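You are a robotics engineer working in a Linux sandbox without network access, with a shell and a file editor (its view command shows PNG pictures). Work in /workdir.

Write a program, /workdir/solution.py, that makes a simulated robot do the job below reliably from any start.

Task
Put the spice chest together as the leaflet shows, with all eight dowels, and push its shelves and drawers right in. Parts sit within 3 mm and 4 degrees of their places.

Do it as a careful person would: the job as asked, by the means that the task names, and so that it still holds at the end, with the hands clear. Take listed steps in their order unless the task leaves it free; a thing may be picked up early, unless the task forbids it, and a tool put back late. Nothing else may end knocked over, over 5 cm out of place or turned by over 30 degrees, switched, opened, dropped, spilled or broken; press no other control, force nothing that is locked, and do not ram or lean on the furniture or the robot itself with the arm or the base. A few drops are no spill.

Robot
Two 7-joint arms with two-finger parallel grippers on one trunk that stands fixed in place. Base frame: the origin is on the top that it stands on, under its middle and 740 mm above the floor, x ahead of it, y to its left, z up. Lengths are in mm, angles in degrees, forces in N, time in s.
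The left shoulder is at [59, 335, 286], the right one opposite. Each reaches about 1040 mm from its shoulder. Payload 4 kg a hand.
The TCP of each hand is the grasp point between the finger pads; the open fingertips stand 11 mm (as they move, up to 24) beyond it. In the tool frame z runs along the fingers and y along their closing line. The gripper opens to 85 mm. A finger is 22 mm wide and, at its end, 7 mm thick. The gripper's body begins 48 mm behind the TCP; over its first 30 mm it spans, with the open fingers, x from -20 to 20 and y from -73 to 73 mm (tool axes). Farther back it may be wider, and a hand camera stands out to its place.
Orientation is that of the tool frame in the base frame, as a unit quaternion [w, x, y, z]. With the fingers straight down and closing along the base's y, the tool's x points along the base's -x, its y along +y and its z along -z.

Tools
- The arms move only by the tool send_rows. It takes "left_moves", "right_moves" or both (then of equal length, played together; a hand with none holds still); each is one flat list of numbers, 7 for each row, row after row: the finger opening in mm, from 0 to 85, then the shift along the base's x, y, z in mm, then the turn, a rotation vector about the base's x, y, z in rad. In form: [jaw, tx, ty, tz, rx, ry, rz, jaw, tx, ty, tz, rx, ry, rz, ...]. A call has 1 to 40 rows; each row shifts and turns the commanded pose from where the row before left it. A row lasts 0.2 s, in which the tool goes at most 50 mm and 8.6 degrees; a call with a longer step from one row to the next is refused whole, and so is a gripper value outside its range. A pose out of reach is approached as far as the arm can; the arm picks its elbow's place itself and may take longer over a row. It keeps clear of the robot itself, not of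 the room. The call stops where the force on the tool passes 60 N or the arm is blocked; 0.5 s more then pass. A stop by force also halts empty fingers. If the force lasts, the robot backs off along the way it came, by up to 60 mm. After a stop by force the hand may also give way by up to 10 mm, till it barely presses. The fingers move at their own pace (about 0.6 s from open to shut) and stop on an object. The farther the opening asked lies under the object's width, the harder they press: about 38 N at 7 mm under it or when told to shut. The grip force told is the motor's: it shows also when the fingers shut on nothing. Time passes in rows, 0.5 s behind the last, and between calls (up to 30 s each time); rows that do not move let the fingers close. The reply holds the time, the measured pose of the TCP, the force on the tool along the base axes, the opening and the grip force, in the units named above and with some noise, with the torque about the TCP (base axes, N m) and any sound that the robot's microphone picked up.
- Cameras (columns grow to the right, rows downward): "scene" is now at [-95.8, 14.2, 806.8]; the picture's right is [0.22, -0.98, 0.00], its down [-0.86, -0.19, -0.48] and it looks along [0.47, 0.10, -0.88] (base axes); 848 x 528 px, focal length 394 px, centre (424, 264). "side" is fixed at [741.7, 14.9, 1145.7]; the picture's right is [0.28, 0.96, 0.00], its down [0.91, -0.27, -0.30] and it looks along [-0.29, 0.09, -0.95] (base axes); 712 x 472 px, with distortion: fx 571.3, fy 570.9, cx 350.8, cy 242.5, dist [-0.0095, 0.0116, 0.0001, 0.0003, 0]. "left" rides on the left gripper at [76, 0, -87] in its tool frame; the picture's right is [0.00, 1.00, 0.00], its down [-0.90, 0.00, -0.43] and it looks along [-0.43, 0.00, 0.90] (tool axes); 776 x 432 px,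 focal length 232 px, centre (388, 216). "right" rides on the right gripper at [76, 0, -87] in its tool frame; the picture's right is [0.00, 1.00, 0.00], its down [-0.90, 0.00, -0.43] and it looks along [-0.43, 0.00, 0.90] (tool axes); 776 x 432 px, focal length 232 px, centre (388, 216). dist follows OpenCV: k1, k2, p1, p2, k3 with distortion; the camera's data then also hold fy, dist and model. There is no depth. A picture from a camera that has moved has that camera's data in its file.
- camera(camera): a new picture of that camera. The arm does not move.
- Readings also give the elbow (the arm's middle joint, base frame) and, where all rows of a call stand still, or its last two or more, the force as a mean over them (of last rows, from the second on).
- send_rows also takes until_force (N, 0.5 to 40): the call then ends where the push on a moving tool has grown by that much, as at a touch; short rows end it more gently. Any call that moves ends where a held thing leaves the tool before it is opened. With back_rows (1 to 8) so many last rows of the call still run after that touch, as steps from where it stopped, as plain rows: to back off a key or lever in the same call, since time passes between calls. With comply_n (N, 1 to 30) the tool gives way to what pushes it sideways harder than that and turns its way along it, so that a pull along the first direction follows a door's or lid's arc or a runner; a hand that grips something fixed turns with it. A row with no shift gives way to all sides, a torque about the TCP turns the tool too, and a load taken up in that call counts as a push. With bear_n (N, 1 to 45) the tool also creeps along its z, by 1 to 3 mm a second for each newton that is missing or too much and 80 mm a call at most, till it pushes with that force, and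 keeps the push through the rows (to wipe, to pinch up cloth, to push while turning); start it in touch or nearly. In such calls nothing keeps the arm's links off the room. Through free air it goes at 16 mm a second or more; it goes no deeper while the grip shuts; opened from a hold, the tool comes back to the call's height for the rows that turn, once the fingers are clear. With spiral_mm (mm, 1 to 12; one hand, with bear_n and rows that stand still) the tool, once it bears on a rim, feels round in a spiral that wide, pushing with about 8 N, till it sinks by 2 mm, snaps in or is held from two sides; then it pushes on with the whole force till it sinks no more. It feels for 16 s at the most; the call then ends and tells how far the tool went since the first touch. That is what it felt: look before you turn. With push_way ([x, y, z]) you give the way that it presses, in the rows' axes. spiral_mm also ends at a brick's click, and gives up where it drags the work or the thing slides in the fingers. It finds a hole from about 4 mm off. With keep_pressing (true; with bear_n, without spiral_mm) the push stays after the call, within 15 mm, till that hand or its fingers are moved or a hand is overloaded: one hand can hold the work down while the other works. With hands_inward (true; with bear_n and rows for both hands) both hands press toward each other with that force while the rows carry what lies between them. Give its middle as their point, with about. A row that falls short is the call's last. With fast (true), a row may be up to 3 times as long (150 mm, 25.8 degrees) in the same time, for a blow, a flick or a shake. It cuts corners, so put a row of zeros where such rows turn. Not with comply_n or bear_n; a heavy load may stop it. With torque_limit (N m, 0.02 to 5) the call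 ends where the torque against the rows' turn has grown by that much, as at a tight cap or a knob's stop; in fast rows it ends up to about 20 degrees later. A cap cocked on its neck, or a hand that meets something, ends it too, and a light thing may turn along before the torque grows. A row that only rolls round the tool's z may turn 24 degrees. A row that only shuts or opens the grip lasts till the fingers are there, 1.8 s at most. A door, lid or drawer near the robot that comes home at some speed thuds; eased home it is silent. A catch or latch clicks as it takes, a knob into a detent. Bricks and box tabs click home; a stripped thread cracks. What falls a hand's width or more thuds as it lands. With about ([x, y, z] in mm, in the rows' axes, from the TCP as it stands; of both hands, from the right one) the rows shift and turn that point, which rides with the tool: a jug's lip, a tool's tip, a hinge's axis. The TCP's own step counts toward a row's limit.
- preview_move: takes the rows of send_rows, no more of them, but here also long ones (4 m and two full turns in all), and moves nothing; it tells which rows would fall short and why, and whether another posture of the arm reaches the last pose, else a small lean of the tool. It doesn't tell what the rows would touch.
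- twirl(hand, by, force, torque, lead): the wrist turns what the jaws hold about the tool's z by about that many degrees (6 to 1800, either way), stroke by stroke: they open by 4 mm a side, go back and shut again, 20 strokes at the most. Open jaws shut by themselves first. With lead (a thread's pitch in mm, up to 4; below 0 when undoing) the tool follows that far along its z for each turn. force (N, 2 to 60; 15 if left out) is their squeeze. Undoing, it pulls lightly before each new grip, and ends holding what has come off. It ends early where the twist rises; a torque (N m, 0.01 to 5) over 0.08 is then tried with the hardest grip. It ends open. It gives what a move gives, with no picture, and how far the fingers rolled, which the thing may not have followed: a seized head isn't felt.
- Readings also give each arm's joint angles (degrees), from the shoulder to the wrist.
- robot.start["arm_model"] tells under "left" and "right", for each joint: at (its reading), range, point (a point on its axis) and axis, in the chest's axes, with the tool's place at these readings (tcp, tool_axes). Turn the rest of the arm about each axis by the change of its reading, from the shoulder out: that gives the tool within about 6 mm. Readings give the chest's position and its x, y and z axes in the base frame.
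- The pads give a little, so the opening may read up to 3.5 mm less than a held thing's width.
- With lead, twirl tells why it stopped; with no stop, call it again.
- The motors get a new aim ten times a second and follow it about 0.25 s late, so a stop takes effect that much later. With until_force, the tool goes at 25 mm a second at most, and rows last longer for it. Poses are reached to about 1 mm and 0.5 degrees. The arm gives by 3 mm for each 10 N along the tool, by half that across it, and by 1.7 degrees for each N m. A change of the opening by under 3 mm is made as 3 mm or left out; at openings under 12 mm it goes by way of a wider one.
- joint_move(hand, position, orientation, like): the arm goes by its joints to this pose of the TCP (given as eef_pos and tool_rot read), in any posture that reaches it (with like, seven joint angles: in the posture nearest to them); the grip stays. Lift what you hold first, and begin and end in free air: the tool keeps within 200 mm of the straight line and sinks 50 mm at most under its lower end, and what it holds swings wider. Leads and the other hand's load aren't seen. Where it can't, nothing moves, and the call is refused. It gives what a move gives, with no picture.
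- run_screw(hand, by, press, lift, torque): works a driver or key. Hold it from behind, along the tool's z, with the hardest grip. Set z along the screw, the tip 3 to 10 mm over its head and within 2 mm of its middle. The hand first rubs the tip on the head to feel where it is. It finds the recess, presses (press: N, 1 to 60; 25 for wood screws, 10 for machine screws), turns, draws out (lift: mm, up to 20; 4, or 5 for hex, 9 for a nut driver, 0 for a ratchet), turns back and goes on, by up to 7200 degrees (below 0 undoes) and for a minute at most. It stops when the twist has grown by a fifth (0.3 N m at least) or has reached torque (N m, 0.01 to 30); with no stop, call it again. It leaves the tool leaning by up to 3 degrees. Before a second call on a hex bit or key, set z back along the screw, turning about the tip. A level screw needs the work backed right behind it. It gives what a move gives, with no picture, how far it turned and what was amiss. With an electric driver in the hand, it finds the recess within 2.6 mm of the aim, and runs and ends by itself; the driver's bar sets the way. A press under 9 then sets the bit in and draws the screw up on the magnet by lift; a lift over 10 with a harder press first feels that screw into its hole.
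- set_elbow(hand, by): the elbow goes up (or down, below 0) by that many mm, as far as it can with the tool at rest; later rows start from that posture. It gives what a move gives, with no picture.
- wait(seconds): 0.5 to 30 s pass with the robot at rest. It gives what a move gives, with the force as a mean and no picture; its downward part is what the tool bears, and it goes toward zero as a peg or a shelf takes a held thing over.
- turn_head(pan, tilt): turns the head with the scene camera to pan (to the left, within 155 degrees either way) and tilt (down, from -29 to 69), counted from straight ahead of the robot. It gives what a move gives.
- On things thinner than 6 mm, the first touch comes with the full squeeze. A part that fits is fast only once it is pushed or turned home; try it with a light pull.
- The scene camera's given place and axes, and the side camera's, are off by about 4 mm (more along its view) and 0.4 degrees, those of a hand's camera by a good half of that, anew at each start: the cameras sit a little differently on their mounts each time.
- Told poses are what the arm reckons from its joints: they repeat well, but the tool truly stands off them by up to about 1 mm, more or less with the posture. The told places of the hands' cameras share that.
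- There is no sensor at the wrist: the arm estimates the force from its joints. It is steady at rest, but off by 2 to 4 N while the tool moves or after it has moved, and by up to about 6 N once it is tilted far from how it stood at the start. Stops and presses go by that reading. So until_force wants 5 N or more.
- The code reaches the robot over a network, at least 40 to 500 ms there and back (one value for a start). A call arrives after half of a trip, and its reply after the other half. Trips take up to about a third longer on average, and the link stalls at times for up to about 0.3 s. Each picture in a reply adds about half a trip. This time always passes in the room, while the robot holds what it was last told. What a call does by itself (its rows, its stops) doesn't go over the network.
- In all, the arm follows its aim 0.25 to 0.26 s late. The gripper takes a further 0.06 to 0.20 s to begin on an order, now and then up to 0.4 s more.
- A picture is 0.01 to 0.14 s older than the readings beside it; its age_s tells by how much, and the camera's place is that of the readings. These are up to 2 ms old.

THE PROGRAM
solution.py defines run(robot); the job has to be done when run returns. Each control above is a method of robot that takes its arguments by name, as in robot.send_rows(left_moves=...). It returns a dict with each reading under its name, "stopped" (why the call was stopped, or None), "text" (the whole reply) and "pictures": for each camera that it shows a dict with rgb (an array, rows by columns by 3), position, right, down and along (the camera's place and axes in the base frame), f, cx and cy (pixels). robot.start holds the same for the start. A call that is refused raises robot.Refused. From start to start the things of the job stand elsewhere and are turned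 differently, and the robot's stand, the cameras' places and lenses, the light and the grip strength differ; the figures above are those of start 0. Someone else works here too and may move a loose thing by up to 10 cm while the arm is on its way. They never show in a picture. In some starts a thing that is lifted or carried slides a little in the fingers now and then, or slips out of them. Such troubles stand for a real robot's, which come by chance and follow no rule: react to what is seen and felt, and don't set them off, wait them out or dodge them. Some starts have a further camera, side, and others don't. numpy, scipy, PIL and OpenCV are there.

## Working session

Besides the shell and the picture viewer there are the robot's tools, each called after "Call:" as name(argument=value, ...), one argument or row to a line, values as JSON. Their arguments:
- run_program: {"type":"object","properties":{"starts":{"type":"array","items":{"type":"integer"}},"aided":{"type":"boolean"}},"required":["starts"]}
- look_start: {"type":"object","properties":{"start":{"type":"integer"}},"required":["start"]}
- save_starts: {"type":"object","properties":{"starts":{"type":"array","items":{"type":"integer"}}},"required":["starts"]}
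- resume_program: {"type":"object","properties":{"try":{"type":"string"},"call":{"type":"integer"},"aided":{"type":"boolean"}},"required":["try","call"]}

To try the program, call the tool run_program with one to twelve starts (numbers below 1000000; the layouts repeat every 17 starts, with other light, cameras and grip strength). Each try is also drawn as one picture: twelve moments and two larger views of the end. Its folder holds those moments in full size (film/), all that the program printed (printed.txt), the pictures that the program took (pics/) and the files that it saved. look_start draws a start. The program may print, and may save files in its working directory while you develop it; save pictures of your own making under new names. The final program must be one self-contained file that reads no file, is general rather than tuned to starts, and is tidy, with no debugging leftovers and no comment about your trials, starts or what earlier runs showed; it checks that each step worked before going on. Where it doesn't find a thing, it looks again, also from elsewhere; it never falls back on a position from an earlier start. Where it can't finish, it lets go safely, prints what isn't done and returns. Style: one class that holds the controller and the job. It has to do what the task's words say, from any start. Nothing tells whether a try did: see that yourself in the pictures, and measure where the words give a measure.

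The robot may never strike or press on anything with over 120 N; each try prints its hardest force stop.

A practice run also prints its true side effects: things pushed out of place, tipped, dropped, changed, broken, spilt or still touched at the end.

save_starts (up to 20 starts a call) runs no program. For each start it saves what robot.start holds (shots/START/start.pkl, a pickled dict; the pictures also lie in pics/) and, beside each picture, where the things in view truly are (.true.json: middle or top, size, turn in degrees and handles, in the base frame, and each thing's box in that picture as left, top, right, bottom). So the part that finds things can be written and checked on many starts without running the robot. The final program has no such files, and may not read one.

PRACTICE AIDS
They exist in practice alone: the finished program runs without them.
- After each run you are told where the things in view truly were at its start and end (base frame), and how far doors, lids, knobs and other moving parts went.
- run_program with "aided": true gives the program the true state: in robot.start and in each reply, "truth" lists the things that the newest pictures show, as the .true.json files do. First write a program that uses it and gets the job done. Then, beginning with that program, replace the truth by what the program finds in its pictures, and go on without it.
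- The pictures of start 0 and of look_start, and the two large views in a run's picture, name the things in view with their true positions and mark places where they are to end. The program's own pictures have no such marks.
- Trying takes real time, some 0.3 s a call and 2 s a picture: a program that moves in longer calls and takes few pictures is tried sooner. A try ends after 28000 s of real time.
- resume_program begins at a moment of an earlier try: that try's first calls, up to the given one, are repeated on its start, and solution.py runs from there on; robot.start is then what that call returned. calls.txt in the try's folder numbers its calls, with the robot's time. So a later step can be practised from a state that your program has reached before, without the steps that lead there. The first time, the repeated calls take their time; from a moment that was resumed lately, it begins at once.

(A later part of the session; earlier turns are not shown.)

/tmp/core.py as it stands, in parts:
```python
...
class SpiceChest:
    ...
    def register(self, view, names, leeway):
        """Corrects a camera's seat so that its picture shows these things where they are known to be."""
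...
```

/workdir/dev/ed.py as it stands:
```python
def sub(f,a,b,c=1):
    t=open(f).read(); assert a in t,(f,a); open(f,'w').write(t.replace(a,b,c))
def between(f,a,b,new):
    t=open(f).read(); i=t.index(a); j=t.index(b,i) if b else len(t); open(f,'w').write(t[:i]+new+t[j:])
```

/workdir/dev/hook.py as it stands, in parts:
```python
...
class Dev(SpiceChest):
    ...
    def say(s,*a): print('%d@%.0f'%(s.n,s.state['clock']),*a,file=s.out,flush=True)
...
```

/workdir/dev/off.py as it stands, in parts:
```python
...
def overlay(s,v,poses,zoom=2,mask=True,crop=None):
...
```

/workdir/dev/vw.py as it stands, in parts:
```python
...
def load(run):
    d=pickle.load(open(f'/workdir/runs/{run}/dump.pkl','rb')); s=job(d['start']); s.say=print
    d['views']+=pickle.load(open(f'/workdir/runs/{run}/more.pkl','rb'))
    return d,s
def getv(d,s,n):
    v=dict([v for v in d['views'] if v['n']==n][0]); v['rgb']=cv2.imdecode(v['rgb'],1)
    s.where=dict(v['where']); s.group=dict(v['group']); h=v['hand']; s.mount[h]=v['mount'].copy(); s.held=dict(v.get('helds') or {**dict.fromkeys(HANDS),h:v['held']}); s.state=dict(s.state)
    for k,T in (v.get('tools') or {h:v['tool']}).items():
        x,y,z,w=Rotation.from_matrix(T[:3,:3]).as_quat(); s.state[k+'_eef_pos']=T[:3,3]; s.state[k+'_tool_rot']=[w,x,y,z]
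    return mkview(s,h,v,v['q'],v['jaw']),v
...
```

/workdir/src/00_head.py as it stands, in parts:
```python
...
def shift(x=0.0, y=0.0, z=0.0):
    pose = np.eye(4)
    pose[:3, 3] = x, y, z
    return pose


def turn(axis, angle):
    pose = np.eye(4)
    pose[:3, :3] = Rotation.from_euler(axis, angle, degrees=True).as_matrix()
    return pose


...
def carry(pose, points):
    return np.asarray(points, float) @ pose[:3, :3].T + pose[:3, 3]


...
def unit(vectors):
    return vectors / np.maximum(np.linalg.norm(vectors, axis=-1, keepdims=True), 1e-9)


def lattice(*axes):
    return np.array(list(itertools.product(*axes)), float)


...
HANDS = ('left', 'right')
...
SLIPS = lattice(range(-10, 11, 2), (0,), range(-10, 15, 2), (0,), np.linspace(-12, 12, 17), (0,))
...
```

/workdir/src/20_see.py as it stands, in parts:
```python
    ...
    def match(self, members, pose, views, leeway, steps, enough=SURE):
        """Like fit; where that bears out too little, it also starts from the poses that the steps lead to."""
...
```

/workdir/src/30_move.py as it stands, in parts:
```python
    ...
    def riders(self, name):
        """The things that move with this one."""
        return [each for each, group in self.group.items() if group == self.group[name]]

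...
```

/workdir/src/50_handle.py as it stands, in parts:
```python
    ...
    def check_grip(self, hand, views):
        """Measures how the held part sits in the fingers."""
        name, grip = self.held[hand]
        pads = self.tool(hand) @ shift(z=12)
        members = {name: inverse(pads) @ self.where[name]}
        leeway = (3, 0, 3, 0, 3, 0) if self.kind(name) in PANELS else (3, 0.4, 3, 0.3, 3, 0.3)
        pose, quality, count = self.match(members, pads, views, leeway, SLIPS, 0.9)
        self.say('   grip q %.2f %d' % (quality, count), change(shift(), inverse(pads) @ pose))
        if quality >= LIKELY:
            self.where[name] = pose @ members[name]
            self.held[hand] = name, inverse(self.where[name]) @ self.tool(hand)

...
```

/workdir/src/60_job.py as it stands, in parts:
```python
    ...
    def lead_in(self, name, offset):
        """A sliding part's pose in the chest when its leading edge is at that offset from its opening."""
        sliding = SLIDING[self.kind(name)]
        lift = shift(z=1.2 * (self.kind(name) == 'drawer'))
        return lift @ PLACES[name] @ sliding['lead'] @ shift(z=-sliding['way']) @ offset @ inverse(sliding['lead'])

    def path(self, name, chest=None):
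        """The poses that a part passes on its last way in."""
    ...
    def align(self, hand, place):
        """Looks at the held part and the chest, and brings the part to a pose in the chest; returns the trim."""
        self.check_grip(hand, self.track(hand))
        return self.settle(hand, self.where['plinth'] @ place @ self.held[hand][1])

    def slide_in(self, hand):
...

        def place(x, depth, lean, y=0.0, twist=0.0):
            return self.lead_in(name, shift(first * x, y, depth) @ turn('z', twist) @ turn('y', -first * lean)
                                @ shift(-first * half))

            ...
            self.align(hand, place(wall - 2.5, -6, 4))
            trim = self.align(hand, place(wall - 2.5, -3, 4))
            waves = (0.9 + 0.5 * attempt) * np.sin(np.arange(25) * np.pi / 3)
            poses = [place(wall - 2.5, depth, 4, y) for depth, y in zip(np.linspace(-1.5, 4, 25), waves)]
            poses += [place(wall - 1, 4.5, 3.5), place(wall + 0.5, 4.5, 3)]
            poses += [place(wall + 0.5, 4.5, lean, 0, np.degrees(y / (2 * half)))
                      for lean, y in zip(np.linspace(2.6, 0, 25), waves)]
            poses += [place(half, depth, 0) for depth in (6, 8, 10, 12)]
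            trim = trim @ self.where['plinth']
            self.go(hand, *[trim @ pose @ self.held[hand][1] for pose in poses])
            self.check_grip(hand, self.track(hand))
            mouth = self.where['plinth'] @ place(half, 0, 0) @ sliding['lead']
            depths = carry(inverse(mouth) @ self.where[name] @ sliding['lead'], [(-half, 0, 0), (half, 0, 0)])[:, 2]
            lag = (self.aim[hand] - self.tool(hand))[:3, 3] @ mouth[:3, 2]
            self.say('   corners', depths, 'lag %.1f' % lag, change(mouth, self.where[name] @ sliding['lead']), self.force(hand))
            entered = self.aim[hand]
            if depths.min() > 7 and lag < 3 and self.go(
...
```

```bash
cd /workdir; awk -F@ '$1>=195 && $1<=400' runs/032_start62/log.txt | grep -v 'register scene' | cut -c1-210
```

```text
196@267       4.9/4 5.1/10 5.3/15 5.9/21 7.0/24 9.6/25 13.2/25 15.1/28 15.2/34 15.2/41 14.6/3 side [0.4 0.6] [-2. -2.]
196@267    stands out -1.3723769534558024
197@268 MARK dowel 4 of the plinth
198@268 sites [inf inf inf inf inf inf inf inf inf 33. inf inf inf inf inf inf inf inf inf 39. inf inf inf inf inf inf 33. inf 53. inf inf inf inf inf 51. 36. inf inf inf 27. inf inf 46. 36. inf inf inf inf inf
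198@268 sites [inf inf inf inf inf inf inf inf inf 33. inf inf inf inf inf inf inf inf inf 39. inf inf inf inf inf inf 33. inf 53. inf inf inf inf inf 51. 36. inf inf inf 27. inf inf 46. 36. inf inf inf inf inf
198@268 sites [inf inf inf inf inf inf inf inf inf 33. inf inf inf inf inf inf inf inf inf 39. inf inf inf inf inf inf 33. inf 53. inf inf inf inf inf 51. 36. inf inf inf 27. inf inf 46. 36. inf inf inf inf inf
198@268 sites [inf inf 20. 20. inf inf inf 22. inf inf inf inf inf inf inf 22. inf inf 17. inf inf inf inf inf inf 21. inf inf inf inf inf 17. inf inf inf 39. 17. inf inf inf inf 27.]
198@268 sites [18. inf 26. inf inf inf inf 23. 27. inf 29. inf 23. inf inf inf inf 29. inf inf inf inf 25. 21. inf inf inf inf inf inf 25.]
198@268 sites [inf inf inf inf inf inf inf inf inf inf inf inf inf inf inf inf inf inf inf 39. inf inf inf inf inf inf 33. inf 53. inf inf inf inf inf 51. 36. inf inf inf 27. inf inf 46. 36. inf inf inf inf inf
198@268 sites [inf inf inf inf inf inf inf inf inf inf inf inf inf inf 33. inf inf inf inf 39. inf inf inf inf inf inf inf 53. inf inf inf inf inf 51. 36. inf inf 27. inf inf inf 46. 36. inf inf inf inf 49. inf
198@268 sites [inf inf inf inf inf inf inf inf inf inf inf inf 23. inf 39. 36. inf inf inf inf 29. inf inf inf 46. inf inf inf 27. inf 36. inf 49. inf inf 49. inf inf inf inf inf inf inf 42.]
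198@268 sites [inf inf inf inf inf inf inf inf inf inf inf inf inf 39. inf 30. inf inf inf inf inf inf 25. inf 46. inf 54. inf inf inf 36. inf inf 49. inf inf 31. 51. inf inf inf inf inf 48.]
198@268 sites [inf inf inf inf inf inf inf inf inf inf inf inf inf inf inf inf inf inf inf 39. inf inf inf inf inf inf 33. inf 53. inf inf inf inf inf 51. 36. inf inf inf 27. inf inf 46. 36. inf inf inf inf inf
198@268 sites [inf inf inf inf inf inf inf inf inf inf inf inf inf inf 33. inf inf inf inf 39. inf inf inf inf inf inf inf 53. inf inf inf inf inf 51. 36. inf inf 27. inf inf inf 46. 36. inf inf inf inf 49. inf
198@268 sites [inf inf inf inf inf inf inf 33. inf inf inf inf inf inf inf inf inf inf inf inf 39. inf inf inf inf inf inf 42. inf inf inf 36. inf inf inf inf 35. inf inf 52. inf 46. inf inf 27. inf 49. inf inf
198@268 sites [inf inf inf inf inf inf inf inf inf inf inf inf inf 33. inf inf inf inf inf 40. inf inf inf 27. inf 35. inf 30. inf inf 36. 53. inf inf inf inf inf 51. inf inf inf inf inf inf 47. inf inf inf inf
198@268 sites [18. 26. inf 23. inf 23. inf inf 23. inf 32. 21. inf 27. inf 28. inf 25.]
198@268 clear drawer green 27.137943292626886 18.405971625959353
198@268 aside drawer green [ 350. -175.] -30.00000000000003
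198@268 take drawer green right cost 6.6 6
200@302    sight drawer green right 0.75 227 [-1.44 -0.17  0.6   0.08]
200@302    refine drawer green 0.76 227 [-0.1   0.12 -0.03  0.17  0.26 -0.18]
200@302    hue drawer green drawer green [-0.22 -0.35  0.24] [-0.08  0.12  0.3 ]
202@304    sight drawer green right 0.72 205 [ 0.12 -1.68  0.34 -0.09]
202@304    refine drawer green 0.73 205 [ 0.03 -0.1   0.06 -0.11 -0.03  0.03]
210@318    HELD off drawer green [ 362.6   66.3 -112.9] yaw 36 tilt 0
210@318    grip q 0.52 133 [-2.73 -0.3   1.92 -0.15 -1.23  0.07]
214@323 sites [19. 22. inf inf inf 26. 28. 23. inf inf inf 29. 24. 31. inf 27. 28.]
214@323 drag right cost 1.0 22 22 [ 60. 190.   0.   0.   0. -60.]
217@335    sight plinth right 0.81 138 [-0.72 -0.05  0.16  0.06]
221@353    dragged [ 0.09 -0.15  0.12 -0.22 -0.14  0.31] [-0.9 -2.8  0.8] 68.0
225@355    sight plinth right 0.83 199 [ 0.14 -1.58 -0.    1.57]
225@355 MARK making room before the plinth
226@355 take side left right cost 5.9 16
228@359    sight side left right 0.90 337 [0.15 2.23 0.12 0.  ]
228@359    refine side left 1.00 124 [-0.12  0.19 -0.07  0.07  0.06 -0.01]
230@362    sight side left right 0.90 318 [-0.24 -0.08  0.23 -0.01]
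230@362    refine side left 1.00 124 [ 0.02 -0.17 -0.14 -0.06  0.   -0.01]
236@376 watch left 17.9 [180.  55. 180. 330.] 0.79543910934184
237@381 MARK side left brought
238@381    HELD off side left [12.  -0.1 20.5] yaw 0 tilt 0
239@381    sight plinth right 0.86 145 [ 0.22 -0.04 -0.09 -0.1 ]
240@381    register watcher 0.74 98 [-0.06  0.59  0.67 -0.02 -0.01 -0.01]
240@381    grip q 0.32 210 [ 1.79 -0.   -2.61 -0.    0.52  0.  ]
243@383    HELD off side left [11.3  0.4 21.3] yaw 0 tilt 1
244@383    sight plinth right 0.89 145 [-0.04 -0.37 -0.36  0.39]
245@383    register watcher 0.59 97 [ 0.02 -0.51  0.03  0.01 -0.01  0.  ]
245@383    grip q 0.30 162 [ 1.83  0.   -3.69 -0.   -0.23 -0.  ]
254@392       -0.7/17 -0.3/20 0.0/23 0.1/27 -0.4/5 side [-0.6  2.4] [-3.  6.]
255@392    HELD off side left [11.7  0.7 20.6] yaw 0 tilt 0
256@392    sight plinth right 0.80 146 [-0.08 -0.51 -0.23  0.15]
257@392    register watcher 0.68 79 [-0.2  -0.08 -0.05  0.   -0.01  0.  ]
257@392    grip q 0.43 188 [ 9.48 -0.   13.91 -0.   -0.44 -0.  ]
257@392    seat [ 0.35  2.77 23.27  0.23  0.05 -0.15]
259@393    HELD off side left [11.4  0.5 20.6] yaw 1 tilt 1
260@393    sight plinth right 0.88 145 [-0.14 -0.95 -0.39  0.37]
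261@393    register watcher 0.59 56 [ 0.09  0.12  0.08 -0.   -0.01  0.01]
261@393    grip q 0.41 192 [10.08 -0.   14.84 -0.   -1.41 -0.  ]
267@399       0.2/13 0.2/17 0.3/22 0.3/2 side [0.  1.3] [-2.  4.]
268@399    HELD off side left [11.4  0.2 19.9] yaw 0 tilt 0
269@399    sight plinth right 0.88 146 [-0.02 -0.13 -0.29  0.17]
270@399    register watcher 0.59 54 [-0.07  0.24  0.12 -0.   -0.01  0.01]
270@399    grip q 0.42 182 [ 8.57  0.   12.23  0.    0.08  0.  ]
270@399    seat [ 0.13  3.54 22.64  0.34  0.03 -0.18]
272@401    HELD off side left [12.   0.1 19.8] yaw 0 tilt 0
273@401    sight plinth right 0.85 145 [-0.17 -0.77 -0.22  0.43]
274@401    register watcher 0.52 55 [ 0.1   0.2   0.17 -0.    0.    0.  ]
274@401    grip q 0.35 187 [ 9.06  0.   13.03  0.   -1.08  0.  ]
282@408       -0.7/16 -0.1/19 0.6/24 -0.1/5 side [-0.6  2.9] [-2.  8.]
283@408    HELD off side left [10.8 -0.5 19.7] yaw 0 tilt 1
284@408    sight plinth right 0.73 144 [ 0.57 -0.64  0.16  0.2 ]
285@408    register watcher 0.56 55 [ 0.47 -0.07 -0.18  0.01 -0.    0.02]
285@408    grip q 0.39 188 [ 8.6   0.   12.95  0.   -1.06  0.  ]
285@408    seat [-0.66  1.2  22.79  0.34  0.08 -0.14]
287@410    HELD off side left [11.1 -0.  20.1] yaw 1 tilt 0
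288@410    sight plinth right 0.74 144 [-0.23 -1.66 -0.42  0.25]
289@410    register watcher 0.55 59 [ 0.65 -0.21 -0.08  0.    0.01  0.01]
289@410    grip q 0.32 167 [ 1.25  0.   -1.46  0.    0.39  0.  ]
295@416       0.2/11 0.4/15 0.4/21 0.1/1 side [-0.6  2.2] [-3.  1.]
296@416    HELD off side left [11.7  0.8 20. ] yaw 0 tilt 1
297@416    sight plinth right 0.82 146 [ 0.73 -0.62 -0.25  0.28]
298@416    register watcher 0.56 56 [ 0.51  0.28  0.23 -0.01  0.01  0.01]
298@416    grip q 0.45 189 [ 9.25  0.   13.65 -0.    0.23  0.  ]
298@416    seat [ 1.21  2.6  22.79  0.28  0.09 -0.24]
300@418    HELD off side left [11.6  1.1 19.9] yaw 0 tilt 0
301@418    sight plinth right 0.84 148 [-0.17 -0.7  -0.56  0.52]
302@418    register watcher 0.55 60 [ 0.13  0.03 -0.02 -0.    0.    0.  ]
302@418    grip q 0.39 183 [ 9.38  0.   13.55  0.   -0.1   0.  ]
310@425       -0.1/13 0.5/19 0.6/22 0.0/4 side [-0.8  2. ] [-2.  7.]
311@425    HELD off side left [11.4 -0.8 20.1] yaw 0 tilt 1
312@425    sight plinth right 0.85 143 [-0.19  0.01 -0.34 -0.13]
313@425    register watcher 0.57 52 [ 0.52  0.16 -0.12 -0.    0.    0.01]
313@425    grip q 0.38 181 [ 9.53  0.   15.43  0.    5.65  0.  ]
313@425    seat [-2.55  2.19 22.82  0.58  0.31  0.24]
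314@428 MISHAP the side left does not go onto its dowels
314@428 MARK mishap 314
318@436 watch left 17.8 [180.  55. 180. 330.] 0.7883614222918608
319@441 MARK side left brought
320@441    HELD off side left [11.2 -0.5 19.9] yaw 0 tilt 1
321@441    sight plinth right 0.88 145 [ 0.09 -1.25 -0.2   0.69]
322@441    register watcher 0.73 76 [ 0.69  1.05 -0.13 -0.01  0.01 -0.01]
322@441    grip q 0.53 227 [ 9.92  0.   16.76  0.   -3.8   0.  ]
325@444    HELD off side left [ 4.1 -0.2  1.8] yaw 0 tilt 4
326@444    sight plinth right 0.88 146 [ 0.14 -0.24 -0.13  0.03]
327@444    register watcher 0.84 68 [-0.17  0.63 -0.45 -0.    0.   -0.02]
327@444    grip q 0.52 196 [ 0.35  0.    1.16  0.    2.61 -0.  ]
339@455       7.0/0 10.4/0 14.0/-1 16.4/1 17.4/5 20.7/4 20.8/12 21.0/18 21.1/22 20.6/2 side [ 0.8 -1.6] [-1. -3.]
340@455    HELD off side left [-0.   0.7  2.7] yaw 0 tilt 0
341@455    sight plinth right 0.87 144 [-0.    0.06 -0.48 -0.09]
342@455    register watcher 0.85 40 [ 0.03 -0.41 -0.15  0.01  0.01 -0.01]
342@455    grip q 0.80 203 [ 0.42  0.    1.53  0.   -0.31  0.  ]
342@455    seat [ 0.36 -0.3   1.15  0.22  0.02 -0.06]
344@458    offset [ 0.36 -0.3   1.15  0.22  0.02 -0.06]
344@458    truth [('plinth', [555, -67, 13], 16, 0, [0.0, 26.0]), ('t side', [487, -85, 100], 16, 0, [26.0, 175.0]), ('t side', [267, -302, 82], -71, 180, [8.0, 156.0])]
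344@458 MARK the side left
345@458 take side right right cost 6.9 16
348@469    sight side right right 0.90 227 [0.26 0.1  0.33 0.01]
348@469    refine side right 1.00 101 [ 0.   -0.1   0.63  0.08  0.02 -0.07]
350@471    sight side right right 0.93 215 [-0.22 -0.03 -0.27  0.06]
350@471    refine side right 0.99 91 [ 0.04  0.03 -0.24 -0.05  0.   -0.06]
357@486 watch left 17.4 [200.  55. 270. 330.] 0.8152984260573303
358@491 MARK side right brought
359@491    HELD off side right [-1.   0.5  0. ] yaw 1 tilt 180
360@491    sight plinth right 0.79 265 [-0.22 -0.16 -0.11  0.5 ]
361@491    register watcher 0.90 276 [-0.66  0.18  0.23 -0.    0.1  -0.1 ]
361@491    grip q 0.65 217 [-0.89 -0.   -0.01 -0.   -0.61  0.  ]
365@494    HELD off side right [0.8 0.3 0.2] yaw 0 tilt 179
366@494    sight plinth right 0.77 265 [-0.22 -0.06 -0.01 -0.04]
367@494    register watcher 0.91 276 [-0.04  0.17 -0.1  -0.01  0.05 -0.07]
367@494    grip q 0.66 206 [ 0.03  0.    0.11 -0.   -0.14 -0.  ]
380@507       5.9/0 6.1/5 13.5/0 17.3/-3 18.1/2 19.5/4 21.5/8 23.5/10 23.5/14 23.5/18 23.5/20 22.9/0 side [ 0.6 -0.8] [-1. -2.]
381@507    HELD off side right [0.6 0.5 0.5] yaw 0 tilt 180
382@507    sight plinth right 0.75 237 [ 0.33 -0.06  0.39 -0.01]
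383@507    register watcher 0.94 220 [-0.28 -0.07  0.07  0.03  0.02 -0.03]
383@507    grip q 0.67 205 [ 0.04 -0.    0.2   0.   -0.25 -0.  ]
383@507    seat [-0.01  0.55 -0.49  0.13 -0.03 -0.1 ]
385@510    offset [-0.01  0.55 -0.49  0.13 -0.03 -0.1 ]
385@510    truth [('plinth', [555, -66, 13], 16, 0, [0.0, 26.0]), ('t side', [487, -86, 100], 16, 0, [26.0, 174.0]), ('t side', [621, -46, 100], -163, 180, [26.0, 175.0])]
385@510 MARK the side right
386@510 take back right cost 4.8 6
389@519    sight back right 0.88 211 [-0.01  2.02  0.69 -0.15]
389@519    refine back 0.91 56 [-0.05  0.   -0.37 -0.    0.03  0.06]
391@522    sight back right 0.93 204 [ 0.01 -0.61  0.93  0.1 ]
391@522    refine back 0.95 52 [ 0.01  0.02 -0.09 -0.01 -0.02  0.03]
398@535 watch left 15.7 [100.  55.  90. 330.] 0.8115263386051254
399@539 MARK back brought
400@539    HELD off back [-0.4 -0.5  5.9] yaw 0 tilt 0
```

```bash
cd /workdir; cat src/25_search.py; sed -n '1,/def fit/p' src/20_see.py
```

```text
    def layer(self, views, z, corner, shape, grain):
        """What the pictures show of a level plane: its edges, by doubled angle, and its three tones."""
        xs, ys = np.meshgrid(*(corner[k] + grain * np.arange(2 * shape[k]) / 2 for k in (0, 1)), indexing='ij')
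        points = np.dstack([xs, ys, np.full(xs.shape, z)])
        total, weights = np.zeros((*xs.shape, 5), np.float32), np.full(xs.shape, 0.05, np.float32)
        for view in views:
            pixels = self.project(view, points)
            rays = self.eye(view)[:3, 3] - points
            steep = np.maximum(rays[..., 2], 0) / np.linalg.norm(rays, axis=2)
            weight = cv2.erode(self.sample(view['clear'], pixels, cv2.INTER_NEAREST), np.ones((5, 5), np.uint8))
            weight = weight * steep ** 4 * (self.eye(view)[:3, 2] @ -rays.transpose(0, 2, 1) > 20)
            tones = cv2.GaussianBlur(self.sample(view['tones'], pixels), (0, 0), 0.8)
            gx, gy = (cv2.Sobel(tones, cv2.CV_32F, k, 1 - k) / 4 for k in (0, 1))
            xx, yy, xy = (gx * gx).sum(2), (gy * gy).sum(2), (gx * gy).sum(2)
            edge = np.dstack([xx - yy, 2 * xy]) / (xx + yy + 0.02)[..., None]
            total += np.dstack([edge, tones - view['grey']]) * weight[..., None]
            weights += weight
        total /= weights[..., None]
        total[..., :2] = cv2.GaussianBlur(total[..., :2], (0, 0), 1.0)
        return total[::2, ::2]

    def pattern(self, members):
        """What marks things from above: level outlines, and spots whose tone differs from that beside them."""
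        lines, spots = {}, {}

        def line(start, end):
            along = end - start
            points = np.linspace(start, end, int(np.linalg.norm(along) / 3) + 3)[1:-1]
            normal = np.full(len(points), np.degrees(np.arctan2(along[0], -along[1])))
            lines.setdefault(2 * round(points[:, 2].mean() / 2), []).append(np.c_[points[:, :2], normal])

        def spot(inner, outer, tone):
            spots.setdefault((2 * round(inner[:, 2].mean() / 2), tone), []).append((inner[:, :2], outer[:, :2]))

        def around(points, radius):
            return (points[:, None] + radius * lattice((-1, 1), (-1, 1), (0,))).reshape(-1, 3)

        kinds = {self.kind(name) for name in members}
        hidden = {'siderack', 'shelfrack'} | (kinds - {'top'} if 'top' in kinds else {'shelf'} if 'plinth' in kinds else set())
        for name, place in members.items():
            kind = self.kind(name)
            box = np.reshape((-61, 61, -54, 54, 0, 42) if kind == 'drawer' else BOXES[kind][0], (3, 2))
            up = np.abs(place[2, :3]).argmax()
            i, j = (up + 1) % 3, (up + 2) % 3
            corners = np.full((5, 3), float(box[up, int(place[2, up] > 0)]))
            corners[:, i], corners[:, j] = box[i, [0, 1, 1, 0, 0]], box[j, [0, 0, 1, 1, 0]]
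            corners = carry(place, corners)
            across = np.arange(-54, 55, 6)
            if kind in hidden:
                continue
            if kind == 'dowel' and up == 2:
                head = corners[:4].mean(0, keepdims=True) - (0, 0, 5)
                spot(head, around(head, 11), (0.45, 0.25, 0))
                continue
            if kind == 'stand':
                ends = np.arange(-200, 201, 10)
                line(*carry(place, [(-200, 0, 3), (200, 0, 3)]))
                spot(carry(place, lattice(ends, (20,), (10,))), carry(place, lattice(ends, (-20,), (10,))), (0.4, 0, 0))
                continue
            if kind == 'leaflet':
                for ends in ([(-200, 0, 300), (200, 0, 300)], [(-210, 0, 140), (-210, 0, 160)], [(210, 0, 140), (210, 0, 160)]):
                    line(*carry(place, ends))
                continue
            for start, end in itertools.pairwise(corners):
                line(start, end)
            sizes = np.diff(box)[[i, j], 0]
            if kind == 'drawer':
                front, inside = (carry(place, lattice(across, ys, (42,))) for ys in ((-48,), (-10, 10, 30)))
                spot(front, inside, (0, HUES[name][0], 0))
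                spot(front, inside, (0, 0, HUES[name][1]))
            elif kind == 'shelf' and up != 2 or kind == 'dowel' or (sizes.min() > 100 and 'side' not in kinds - {kind}):
                rim = np.concatenate([np.linspace(start, end, 9)[1:-1] for start, end in itertools.pairwise(corners)])
                out = np.repeat(unit(corners[1:] + corners[:-1] - 2 * corners[:4].mean(0)), 7, 0)
                spot(rim - out * min(sizes.min() / 2, 10), rim + out * 9, (0.45, 0, 0) if kind == 'shelf' else (0, 0.5, 0))
            if kind == 'top':
                for y in (16, 28):
                    line(*carry(place, [(-54, y, 50), (54, y, 50)]))
            if kind in HOLES and up == 2 and not kinds & {'dowel', 'back'} and (kind == 'side' or len(members) == 1):
                holes = carry(place, HOLES[kind])
                beside = carry(place, np.r_[HOLES[kind] + (0, 11, 0), HOLES[kind] - (0, 11, 0)])
                spot(holes, beside, (-0.5 if kind == 'side' else -0.3, 0, 0))
        return ([(z, np.concatenate(each)) for z, each in lines.items()],
                [(z, *map(np.concatenate, zip(*each)), tone) for (z, tone), each in spots.items()])

    def search(self, members, views, middle=(450, -30), reach=(560, 720), count=4):
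        """The likeliest poses, within reach of a place, of things that stand together; each with its score."""
        lines, spots = self.pattern(members)
        grain, margin = (8.0, 280) if 'stand' in members else (3.5, 115)
        shape = tuple(fft.next_fast_len(int(2 * (each + margin) / grain), True) for each in reach)
        corner = np.array(middle) - grain * np.array(shape) / 2
        spectra = {z: fft.rfft2(self.layer(views, z, corner, shape, grain), axes=(0, 1))
                   for z in {term[0] for term in lines + spots}}

        def stencil(points, values, yaw):
            cells = -(points @ turn('z', yaw)[:2, :2].T) / grain
            image, low = np.zeros(shape, np.float32), np.floor(cells).astype(int)
            for step in lattice((0, 1), (0, 1)).astype(int):
                share = np.prod(1 - np.abs(cells - low - step), axis=1)
                np.add.at(image, tuple(((low + step) % shape).T), values * share / len(points))
            return fft.rfft2(image)

        best, yaws = np.full(shape, -1.0), np.zeros(shape)
        for yaw in range(0, 360, 5):
            terms = []
            for z, line in lines:
                doubled = np.radians(2 * (line[:, 2] + yaw))
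                terms.append(1.5 * sum(spectra[z][..., k] * stencil(line[:, :2], wave(doubled), yaw)
                                       for k, wave in enumerate((np.cos, np.sin))))
            for z, inner, outer, tone in spots:
                terms.append(spectra[z][..., 2:] @ np.float32(np.divide(tone, np.dot(tone, tone)))
                             * (stencil(inner, 1, yaw) - stencil(outer, 1, yaw)))
            score = np.mean([np.clip(fft.irfft2(term, shape), -0.5, 1) for term in terms], 0)
            yaws[score > best] = yaw
            best = np.maximum(best, score)
        places = corner + grain * np.dstack(np.meshgrid(*map(np.arange, shape), indexing='ij'))
        best[(np.abs(places - middle) > reach).any(2)] = -1
        found = []
        for _ in range(count):
            cell = np.unravel_index(best.argmax(), shape)
            found.append((shift(*places[cell]) @ turn('z', yaws[cell]), best[cell]))
            best[np.linalg.norm(places - places[cell], axis=2) < 25] = -1
        return found

    # ------------------------------------------------------------------ seeing

    @staticmethod
    def kind(name):
        return name.split()[0]

    @staticmethod
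    def outline(kind):
        """Points on the edges of a kind of thing: place, direction, both faces' normals, weight, round or not."""
        samples = []

        def ring(centre, radius, count, weight, wall):
            for angle in np.linspace(0, 2 * np.pi, count, endpoint=False):
                out = np.array([np.cos(angle), np.sin(angle), 0])
                samples.append([*(centre + radius * out), -out[1], out[0], 0, 0, 0, 1,
                                *(out if wall else (0, 0, 1)), weight, wall])

        if kind == 'dowel':
            ring(np.array([0, 0, 34.4]), 3.8, 16, 1, True)
            samples += [[x, y, 35 - z, a, b, c, 0, 0, -1, *rest] for x, y, z, a, b, c, _, _, _, *rest in samples]
            for angle, z in lattice(np.arange(0, 360, 20), (5, 10, 14, 18, 22, 26, 30)):
                faces = [turn('z', angle + half)[:3, 0] for half in (-10, 10)]
                samples.append([*carry(turn('z', angle), (4, 0, z)), 0, 0, 1, *faces[0], *faces[1], 1, True])
            return np.array(samples, float)
        boxes = np.reshape(BOXES[kind], (-1, 3, 2))[:4]
        for number, box in enumerate(boxes):
            crest = kind == 'top' and number == 1
            for axis, first, second in itertools.product(range(3), (0, 1), (0, 1)):
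                i, j = (axis + 1) % 3, (axis + 2) % 3
                length = box[axis, 1] - box[axis, 0]
                count = int(np.clip(length / 5, 4, 24))
                for share in (np.arange(count) + 0.5) / count * 0.92 + 0.04:
                    point = np.empty(3)
                    point[[axis, i, j]] = box[axis, 0] + share * length, box[i, first], box[j, second]
                    if crest:
                        point[2] = 18 + (point[2] - 18) * (1 - 14 / 36 * (point[0] / 70) ** 2)
                    normals = np.eye(3)[[i, j]] * [[2 * first - 1], [2 * second - 1]]
                    probes = point + 0.8 * np.array([normals[0] - normals[1], normals[1] - normals[0]])
                    buried = ((probes[:, None] > boxes[..., 0]) & (probes[:, None] < boxes[..., 1])).all(2)
                    if kind == 'shelf' and axis != 2:
                        samples += [[*point - BEVEL * other, *np.eye(3)[axis], *face, *unit(face + other), 1, True]
                                    for face, other in (normals, normals[::-1])]
                    elif not np.delete(buried, number, 1).any():
                        samples.append([*point, *np.eye(3)[axis], *normals.ravel(), 1, False])
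        for hole in HOLES.get(kind, ()):
            ring(hole - (0, 0, 0.7), 4.3 if kind == 'block' else 3.9, 12, 2, False)
        return np.array(samples, float)

    def solids(self, names, poses=None):
        """The boxes of these things, each as the pose of its middle and its half sizes."""
        found = []
        for name in names:
            for box in np.reshape(BOXES[self.kind(name)], (-1, 3, 2)):
                pose = (poses or self.where)[name] @ shift(*box.mean(1))
                found.append((pose, np.diff(box)[:, 0] / 2))
        return found

    def corners(self, names):
        return [carry(pose, lattice((-1, 1), (-1, 1), (-1, 1)) * half) for pose, half in self.solids(names)]

    def view(self, source, picture):
        """A picture with its camera's pose and a mask of what the robot does not hide."""
        camera = shift(*picture['position'])
        camera[:3, :3] = Rotation.from_matrix(
            np.transpose([picture[key] for key in ('right', 'down', 'along')])).as_matrix()
        rgb = picture['rgb'].astype(np.float32)
        height, width = rgb.shape[:2]
        rows, columns = np.mgrid[2:height:4, 2:width:4]
        rays = unit(np.dstack([columns - picture['cx'], rows - picture['cy'], np.full(rows.shape, picture['f'])]))
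        balls = np.concatenate([self.body(each) for each in HANDS])
        centres = carry(inverse(camera), balls[:, :3])
        distance = np.linalg.norm(centres, axis=1)
        apart = distance > balls[:, 3] + 30
        limit = np.sqrt(distance[apart] ** 2 - (balls[apart, 3] + 1.5) ** 2)
        hidden = (rays @ centres[apart].T > limit).any(2)
        clear = cv2.resize((~hidden).astype(np.uint8), (width, height), interpolation=cv2.INTER_NEAREST)
        clear = cv2.erode(clear, np.ones((7, 7), np.uint8), borderType=cv2.BORDER_CONSTANT, borderValue=0)
        tones = np.log(rgb + 10) @ np.float32([[1 / 3, 1, -0.5], [1 / 3, 0, 1], [1 / 3, -1, -0.5]])
        plain = tones[:height // 2:4, ::4].reshape(-1, 3)
        plain = plain[(plain[:, 0] > 4) & (np.abs(plain[:, 2]) < 0.12)]
        grey = np.median(plain[plain[:, 1] <= np.percentile(plain[:, 1], 15)], 0) if len(plain) else (4.7, 0, 0)
        return dict(source=source, camera=camera, f=picture['f'], centre=np.array([picture['cx'], picture['cy']]),
                    rgb=cv2.GaussianBlur(rgb, (0, 0), 0.5), tones=cv2.GaussianBlur(tones, (0, 0), 0.8),
                    grey=grey, clear=clear)

    def snap(self, source):
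        return self.view(source, self.robot.camera(camera=source)['pictures'][source])

    def eye(self, view, mount=None):
        return view['camera'] @ nudge(self.mount[view['source']] if mount is None else mount)

    def project(self, view, points, mount=None):
        seen = carry(inverse(self.eye(view, mount)), points)
        return view['centre'] + view['f'] * seen[..., :2] / np.maximum(seen[..., 2:], 1)

    @staticmethod
    def sample(image, pixels, method=cv2.INTER_LINEAR):
        at = np.clip(pixels - 0.5, -9, 4000).astype(np.float32).reshape(len(pixels), -1, 2)
        values = cv2.remap(image, at[..., 0], at[..., 1], method)
        return values.reshape(pixels.shape[:-1] + image.shape[2:])

    def tone(self, view, points):
        """The brightness and the two hues that a picture shows at these points, against the table's."""
        return np.median(self.sample(view['tones'], self.project(view, points)), 0) - view['grey']

    def in_sight(self, view, points, solids):
        """Which points lie in the picture, with neither the robot nor a box before them."""
        seen = self.sample(view['clear'], self.project(view, points), cv2.INTER_NEAREST) > 0
        eye = self.eye(view)[:3, 3]
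        for pose, half in solids:
            origin = carry(inverse(pose), eye)
            rays = (points - eye) @ pose[:3, :3]
            rays = np.where(np.abs(rays) < 1e-6, 1e-6, rays)
            ends = (np.array([0.4 - half, half - 0.4])[:, None] - origin) / rays
            enter, leave = ends.min(0).max(1), ends.max(0).min(1)
            seen &= ~((enter < leave) & (enter > 0) & (enter < 1 - 2 / np.linalg.norm(rays, axis=1)))
        return seen

    def edges(self, view, samples, solids, span):
        """Finds the picture's edge beside each visible sample, within span pixels."""
        points, eye = samples[:, :3], self.eye(view)[:3, 3]
        sight = unit(eye - points)
        facing = np.sort([(samples[:, 6:9] * sight).sum(1), (samples[:, 9:12] * sight).sum(1)], 0)
        usable = np.where(samples[:, 13] > 0, (facing[0] < 0) & (facing[1] > 0),
                          (facing[1] > 0.08) & ((facing[0] < 0) | (facing[0] > 0.08)))
        index = np.flatnonzero(usable)
        if len(index):
            index = index[self.in_sight(view, points[index], solids)]
        if not len(index):
            return None
        pixels = self.project(view, points[index])
        across = unit(self.project(view, points[index] + samples[index, 3:6] * 0.1) - pixels)[:, ::-1] * (1, -1)
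        steps = np.arange(-span - 1, span + 1.01, 0.25)
        profile = self.sample(view['rgb'], pixels[:, None] + across[:, None] * steps[:, None], cv2.INTER_CUBIC)
        slope = profile[:, 6:] - profile[:, :-6]
        strength, steps = np.linalg.norm(slope, axis=2), steps[3:-3]
        peaks = (strength[:, 1:-1] >= strength[:, :-2]) & (strength[:, 1:-1] > strength[:, 2:])
        best = 1 + (np.sqrt(strength[:, 1:-1]) * peaks * np.exp(-0.7 * (steps[1:-1] / span) ** 2)).argmax(1)
        row = np.arange(len(best))
        before, peak, after = (strength[row, best + k] for k in (-1, 0, 1))
        offset = steps[best] + 0.125 * np.clip((before - after) / np.minimum(before - 2 * peak + after, -1e-6), -1, 1)
        contrast = peak / (profile[row, best + 3].mean(1) + 40) * peaks[row, best - 1]
        return dict(index=index, pixels=pixels + across * offset[:, None], across=across,
                    sign=np.sign(slope[row, best].sum(1)), trust=np.clip((contrast - 0.05) / 0.15, 0, 1))

    @staticmethod
    def moved(samples, pose):
        axes = (samples[:, 3:12].reshape(-1, 3) @ pose[:3, :3].T).reshape(-1, 9)
        return np.c_[carry(pose, samples[:, :3]), axes, samples[:, 12:]]

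    def model(self, members):
        """The edge samples of things with these poses, without the holes that dowels fill."""
        local = np.concatenate([self.moved(self.outlines[self.kind(name)], place) for name, place in members.items()])
        for name, place in members.items():
            if self.kind(name) == 'dowel':
                apart = np.linalg.norm(local[:, :3] - carry(place, (0, 0, 19)), axis=1)
                local = local[(local[:, 12] < 2) | (apart > 12)]
        return local

    def trace(self, members, local, pose, views, span):
        """For each picture that shows some of these things' edges, what it shows beside them."""
        solids = self.solids([name for name in self.where if name not in members])
        solids += self.solids([name for name in members if self.kind(name) != 'dowel'],
                              {name: pose @ place for name, place in members.items()})
        return [(view, seen) for view in views if (seen := self.edges(view, self.moved(local, pose), solids, span))]

    def guesses(self, members, pose, views, steps, count=3):
        """Of the poses that these steps lead to, a few whose edges lie near edges in the pictures."""
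        local = self.model(members)
        poses = np.tile(np.eye(4), (len(steps), 1, 1))
        poses[:, :3, :3], poses[:, :3, 3] = Rotation.from_rotvec(steps[:, 3:], degrees=True).as_matrix(), steps[:, :3]
        score, found = np.zeros(len(steps)), []
        for view, seen in self.trace(members, local, pose, views, 2):
            points = self.spread(pose @ poses, local[seen['index'], :3])
            scale = view['f'] / np.linalg.norm(points[0] - self.eye(view)[:3, 3], axis=1, keepdims=True)
            pixels, aside = self.project(view, points), seen['across'] * np.maximum(1.5 * scale, 1)
            first, second = (self.sample(view['rgb'], pixels + way * aside) for way in (1, -1))
            contrast = np.linalg.norm(first - second, axis=2) / ((first + second).mean(2) / 2 + 40)
            score += np.clip(contrast / 0.3, 0, 1).sum(1)
        score *= 1 - 0.003 * np.linalg.norm(steps, axis=1)
        for _ in range(count):
            found.append(pose @ poses[score.argmax()])
            score[np.abs(steps - steps[score.argmax()]).max(1) < 4] = -1
        return found

    def match(self, members, pose, views, leeway, steps, enough=SURE):
        """Like fit; where that bears out too little, it also starts from the poses that the steps lead to."""
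        best = first = self.fit(members, pose, views, leeway)
        if 0 < first[2] and first[1] < enough:
            for guess in self.guesses(members, pose, views, steps):
                other = self.fit(members, guess, views, leeway, (4, 3, 2))
                if other[1] > max(best[1], first[1] + 0.08) and other[2] > 0.6 * first[2]:
                    best = other
        return best

    def fit(self, members, pose, views, leeway=(9, 9, 0, 0, 0, 5), spans=(6, 3, 2), mount=None):
```

```bash
cd /workdir; python3 - <<'E'
import sys; sys.path.insert(0,'dev')
from ed import *
between('src/60_job.py','        def place(x, depth, lean, y=0.0, twist=0.0):','            trim = trim @ self.where','''        def place(x, depth, lean, y=0.0):
            return self.lead_in(name, shift(first * x, y, depth) @ turn('y', -first * lean) @ shift(-first * half))

        for aside in (0, -1.5, 1.5, 0):
            self.align(hand, place(wall - 2, -6, 4))
            trim = self.align(hand, place(wall - 2, -3, 4))
            waves = aside + 1.8 * np.sin(np.arange(25) * np.pi / 3)
            poses = [place(wall - 2, depth, 4, y) for depth, y in zip(np.linspace(-1.5, 4, 25), waves)]
            poses += [place(wall - 1, 4.5, 3.5, aside), place(wall + 0.5, 4.5, 3, aside)]
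            poses += [place(wall + 0.5, 4.5, lean, y) for lean, y in zip(np.linspace(2.6, 0, 25), waves)]
            poses += [place(half, depth, 0, aside) for depth in (6, 8, 10, 12)]
''')
between('src/50_handle.py',"        pose, quality, count = self.match(members, pads, views, leeway, SLIPS, 0.9)","        self.say('   grip q",'''        pose, quality, count = self.match(members, pads, views, leeway, SLIPS, 0.9)
        if quality < 0.6:
            pose, quality, count = self.match(members, pads, views, leeway, LONG_SLIPS)
''')
sub('src/00_head.py',"ROLLS =","LONG_SLIPS = lattice(range(-20, 21, 2), (0,), range(-10, 31, 2), (0,), np.linspace(-18, 18, 25), (0,))\nROLLS =")
E
python3 - <<'E'
import sys; sys.path.insert(0,'dev')
from vw import *
d,s=load('032_start62')
for n in (238,243,320,359):
    V0,v=getv(d,s,n); held=dict(s.held); V1,_=getv(d,s,n+1); V2,_=getv(d,s,n+2)
    s.mount['watcher']=s.mount[V2['source']]; V2['source']='watcher'; s.register(V2,s.riders('plinth'),(2,2,2,.1,.1,.1))
    t=time.time(); s.check_grip('right',[V0,V1,V2]); print(time.time()-t)
    if n==238: cv2.imwrite('/tmp/m.png',np.vstack([overlay(s,V,{k:s.where[k] for k in s.riders('plinth')+['side left']},2,True)[:864,:1552] for V in (V0,V2)]))
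E
```

```text
   register watcher 0.74 98 [-0.06  0.58  0.73 -0.02 -0.01 -0.01]
   grip q 0.73 210 [11.88  0.   19.64 -0.   -0.7   0.  ]
0.6838395595550537
   register watcher 0.61 97 [-0.12  0.07  0.73 -0.01 -0.01 -0.  ]
   grip q 0.75 198 [11.91  0.   20.35  0.   -0.99  0.  ]
0.5085933208465576
   register watcher 0.73 76 [ 0.7   1.02 -0.05 -0.01  0.01 -0.  ]
   grip q 0.55 200 [11.8  -0.   17.88 -0.   -0.74  0.  ]
0.4702486991882324
   register watcher 0.89 276 [-0.6   0.14  0.2  -0.01  0.08 -0.09]
   grip q 0.66 217 [-1.    0.   -0.15  0.   -0.51 -0.  ]
0.17626261711120605
```

View /tmp/m.png

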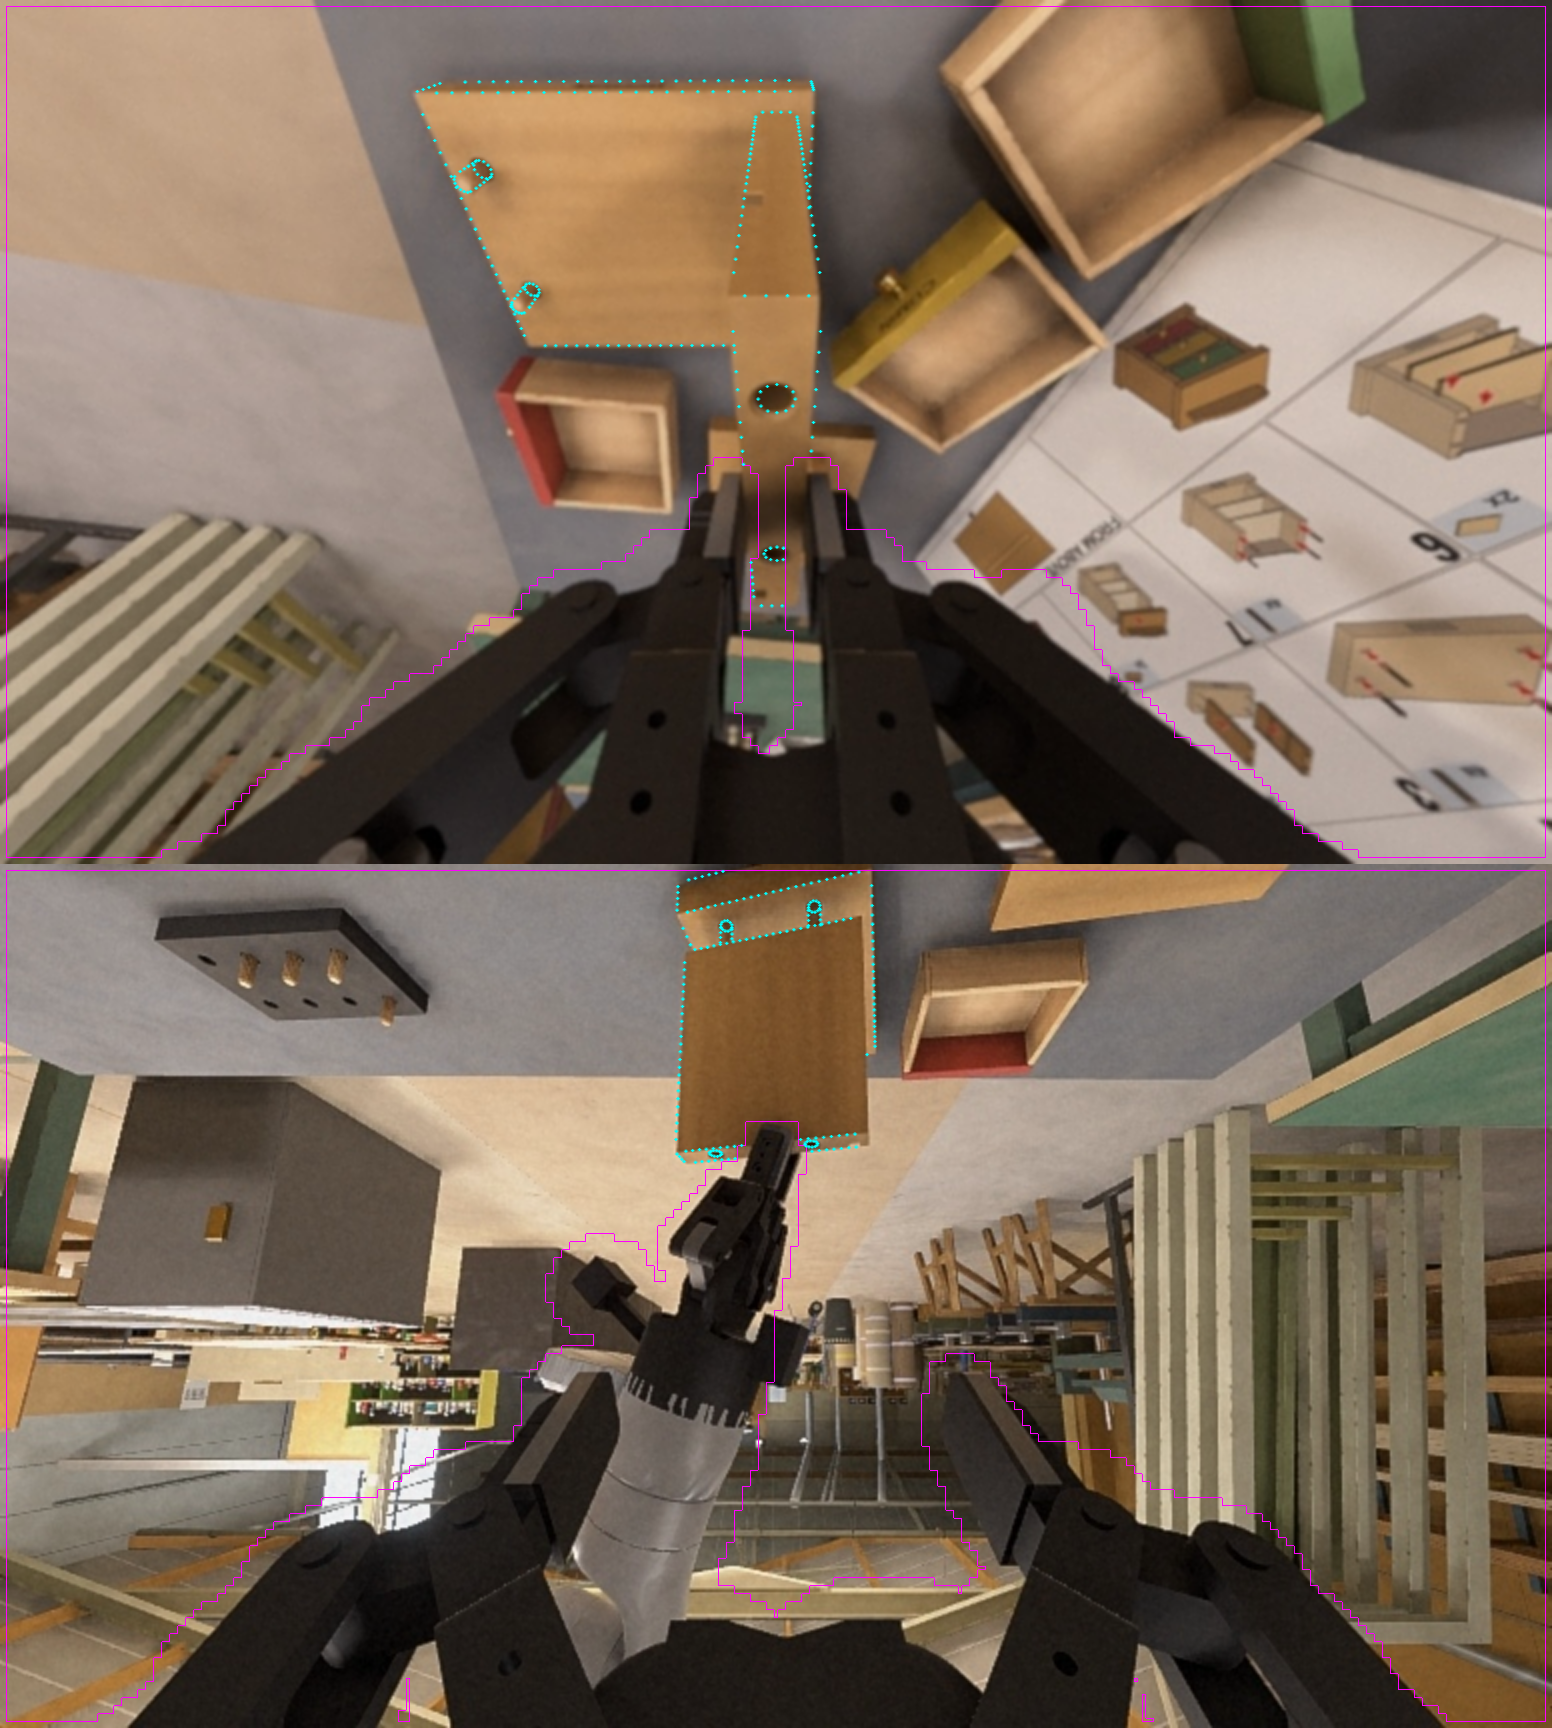

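```bash
cd /workdir; python3 - <<'E'
import sys; sys.path.insert(0,'dev')
from vw import *
ims=[]
for run in ('032_start62','032_start67'):
  d,s=load(run)
  for h in HANDS:
    C=[]
    for v in d['views']:
        if v['hand']==h: continue
        T=v['tools'][h]; P=carry(T,(0,0,-150))-v['position']; z=P@v['along']
        if z<150: continue
        x=v['cx']+v['f']*(P@v['right'])/z; y=v['cy']+v['f']*(P@v['down'])/z; r=130*v['f']/z
        if r<x<2*v['cx']-r and r<y<(2*v['cy'] if v['hand']=='scene' else 330)-r: C.append((abs(unit(P)@T[:3,1])**2*r,v['n'],x,y,r))
    C.sort(reverse=True)
    for _,n,x,y,r in C[:1]+C[len(C)//5:len(C)//5+1]:
        V,v=getv(d,s,n); im=overlay(s,V,{},2,True)[int(2*(y-r)):int(2*(y+r)),int(2*(x-r)):int(2*(x+r))]
        im=cv2.resize((255*(im/255)**0.6).astype(np.uint8),(400,400)); cv2.putText(im,f'{run[-2:]} {h} {n}',(5,20),0,.7,(0,0,255),2); ims.append(im)
cv2.imwrite('/tmp/m.png',np.vstack([np.hstack(ims[:4]),np.hstack(ims[4:8])]))
E
```

```text
(no output)
```

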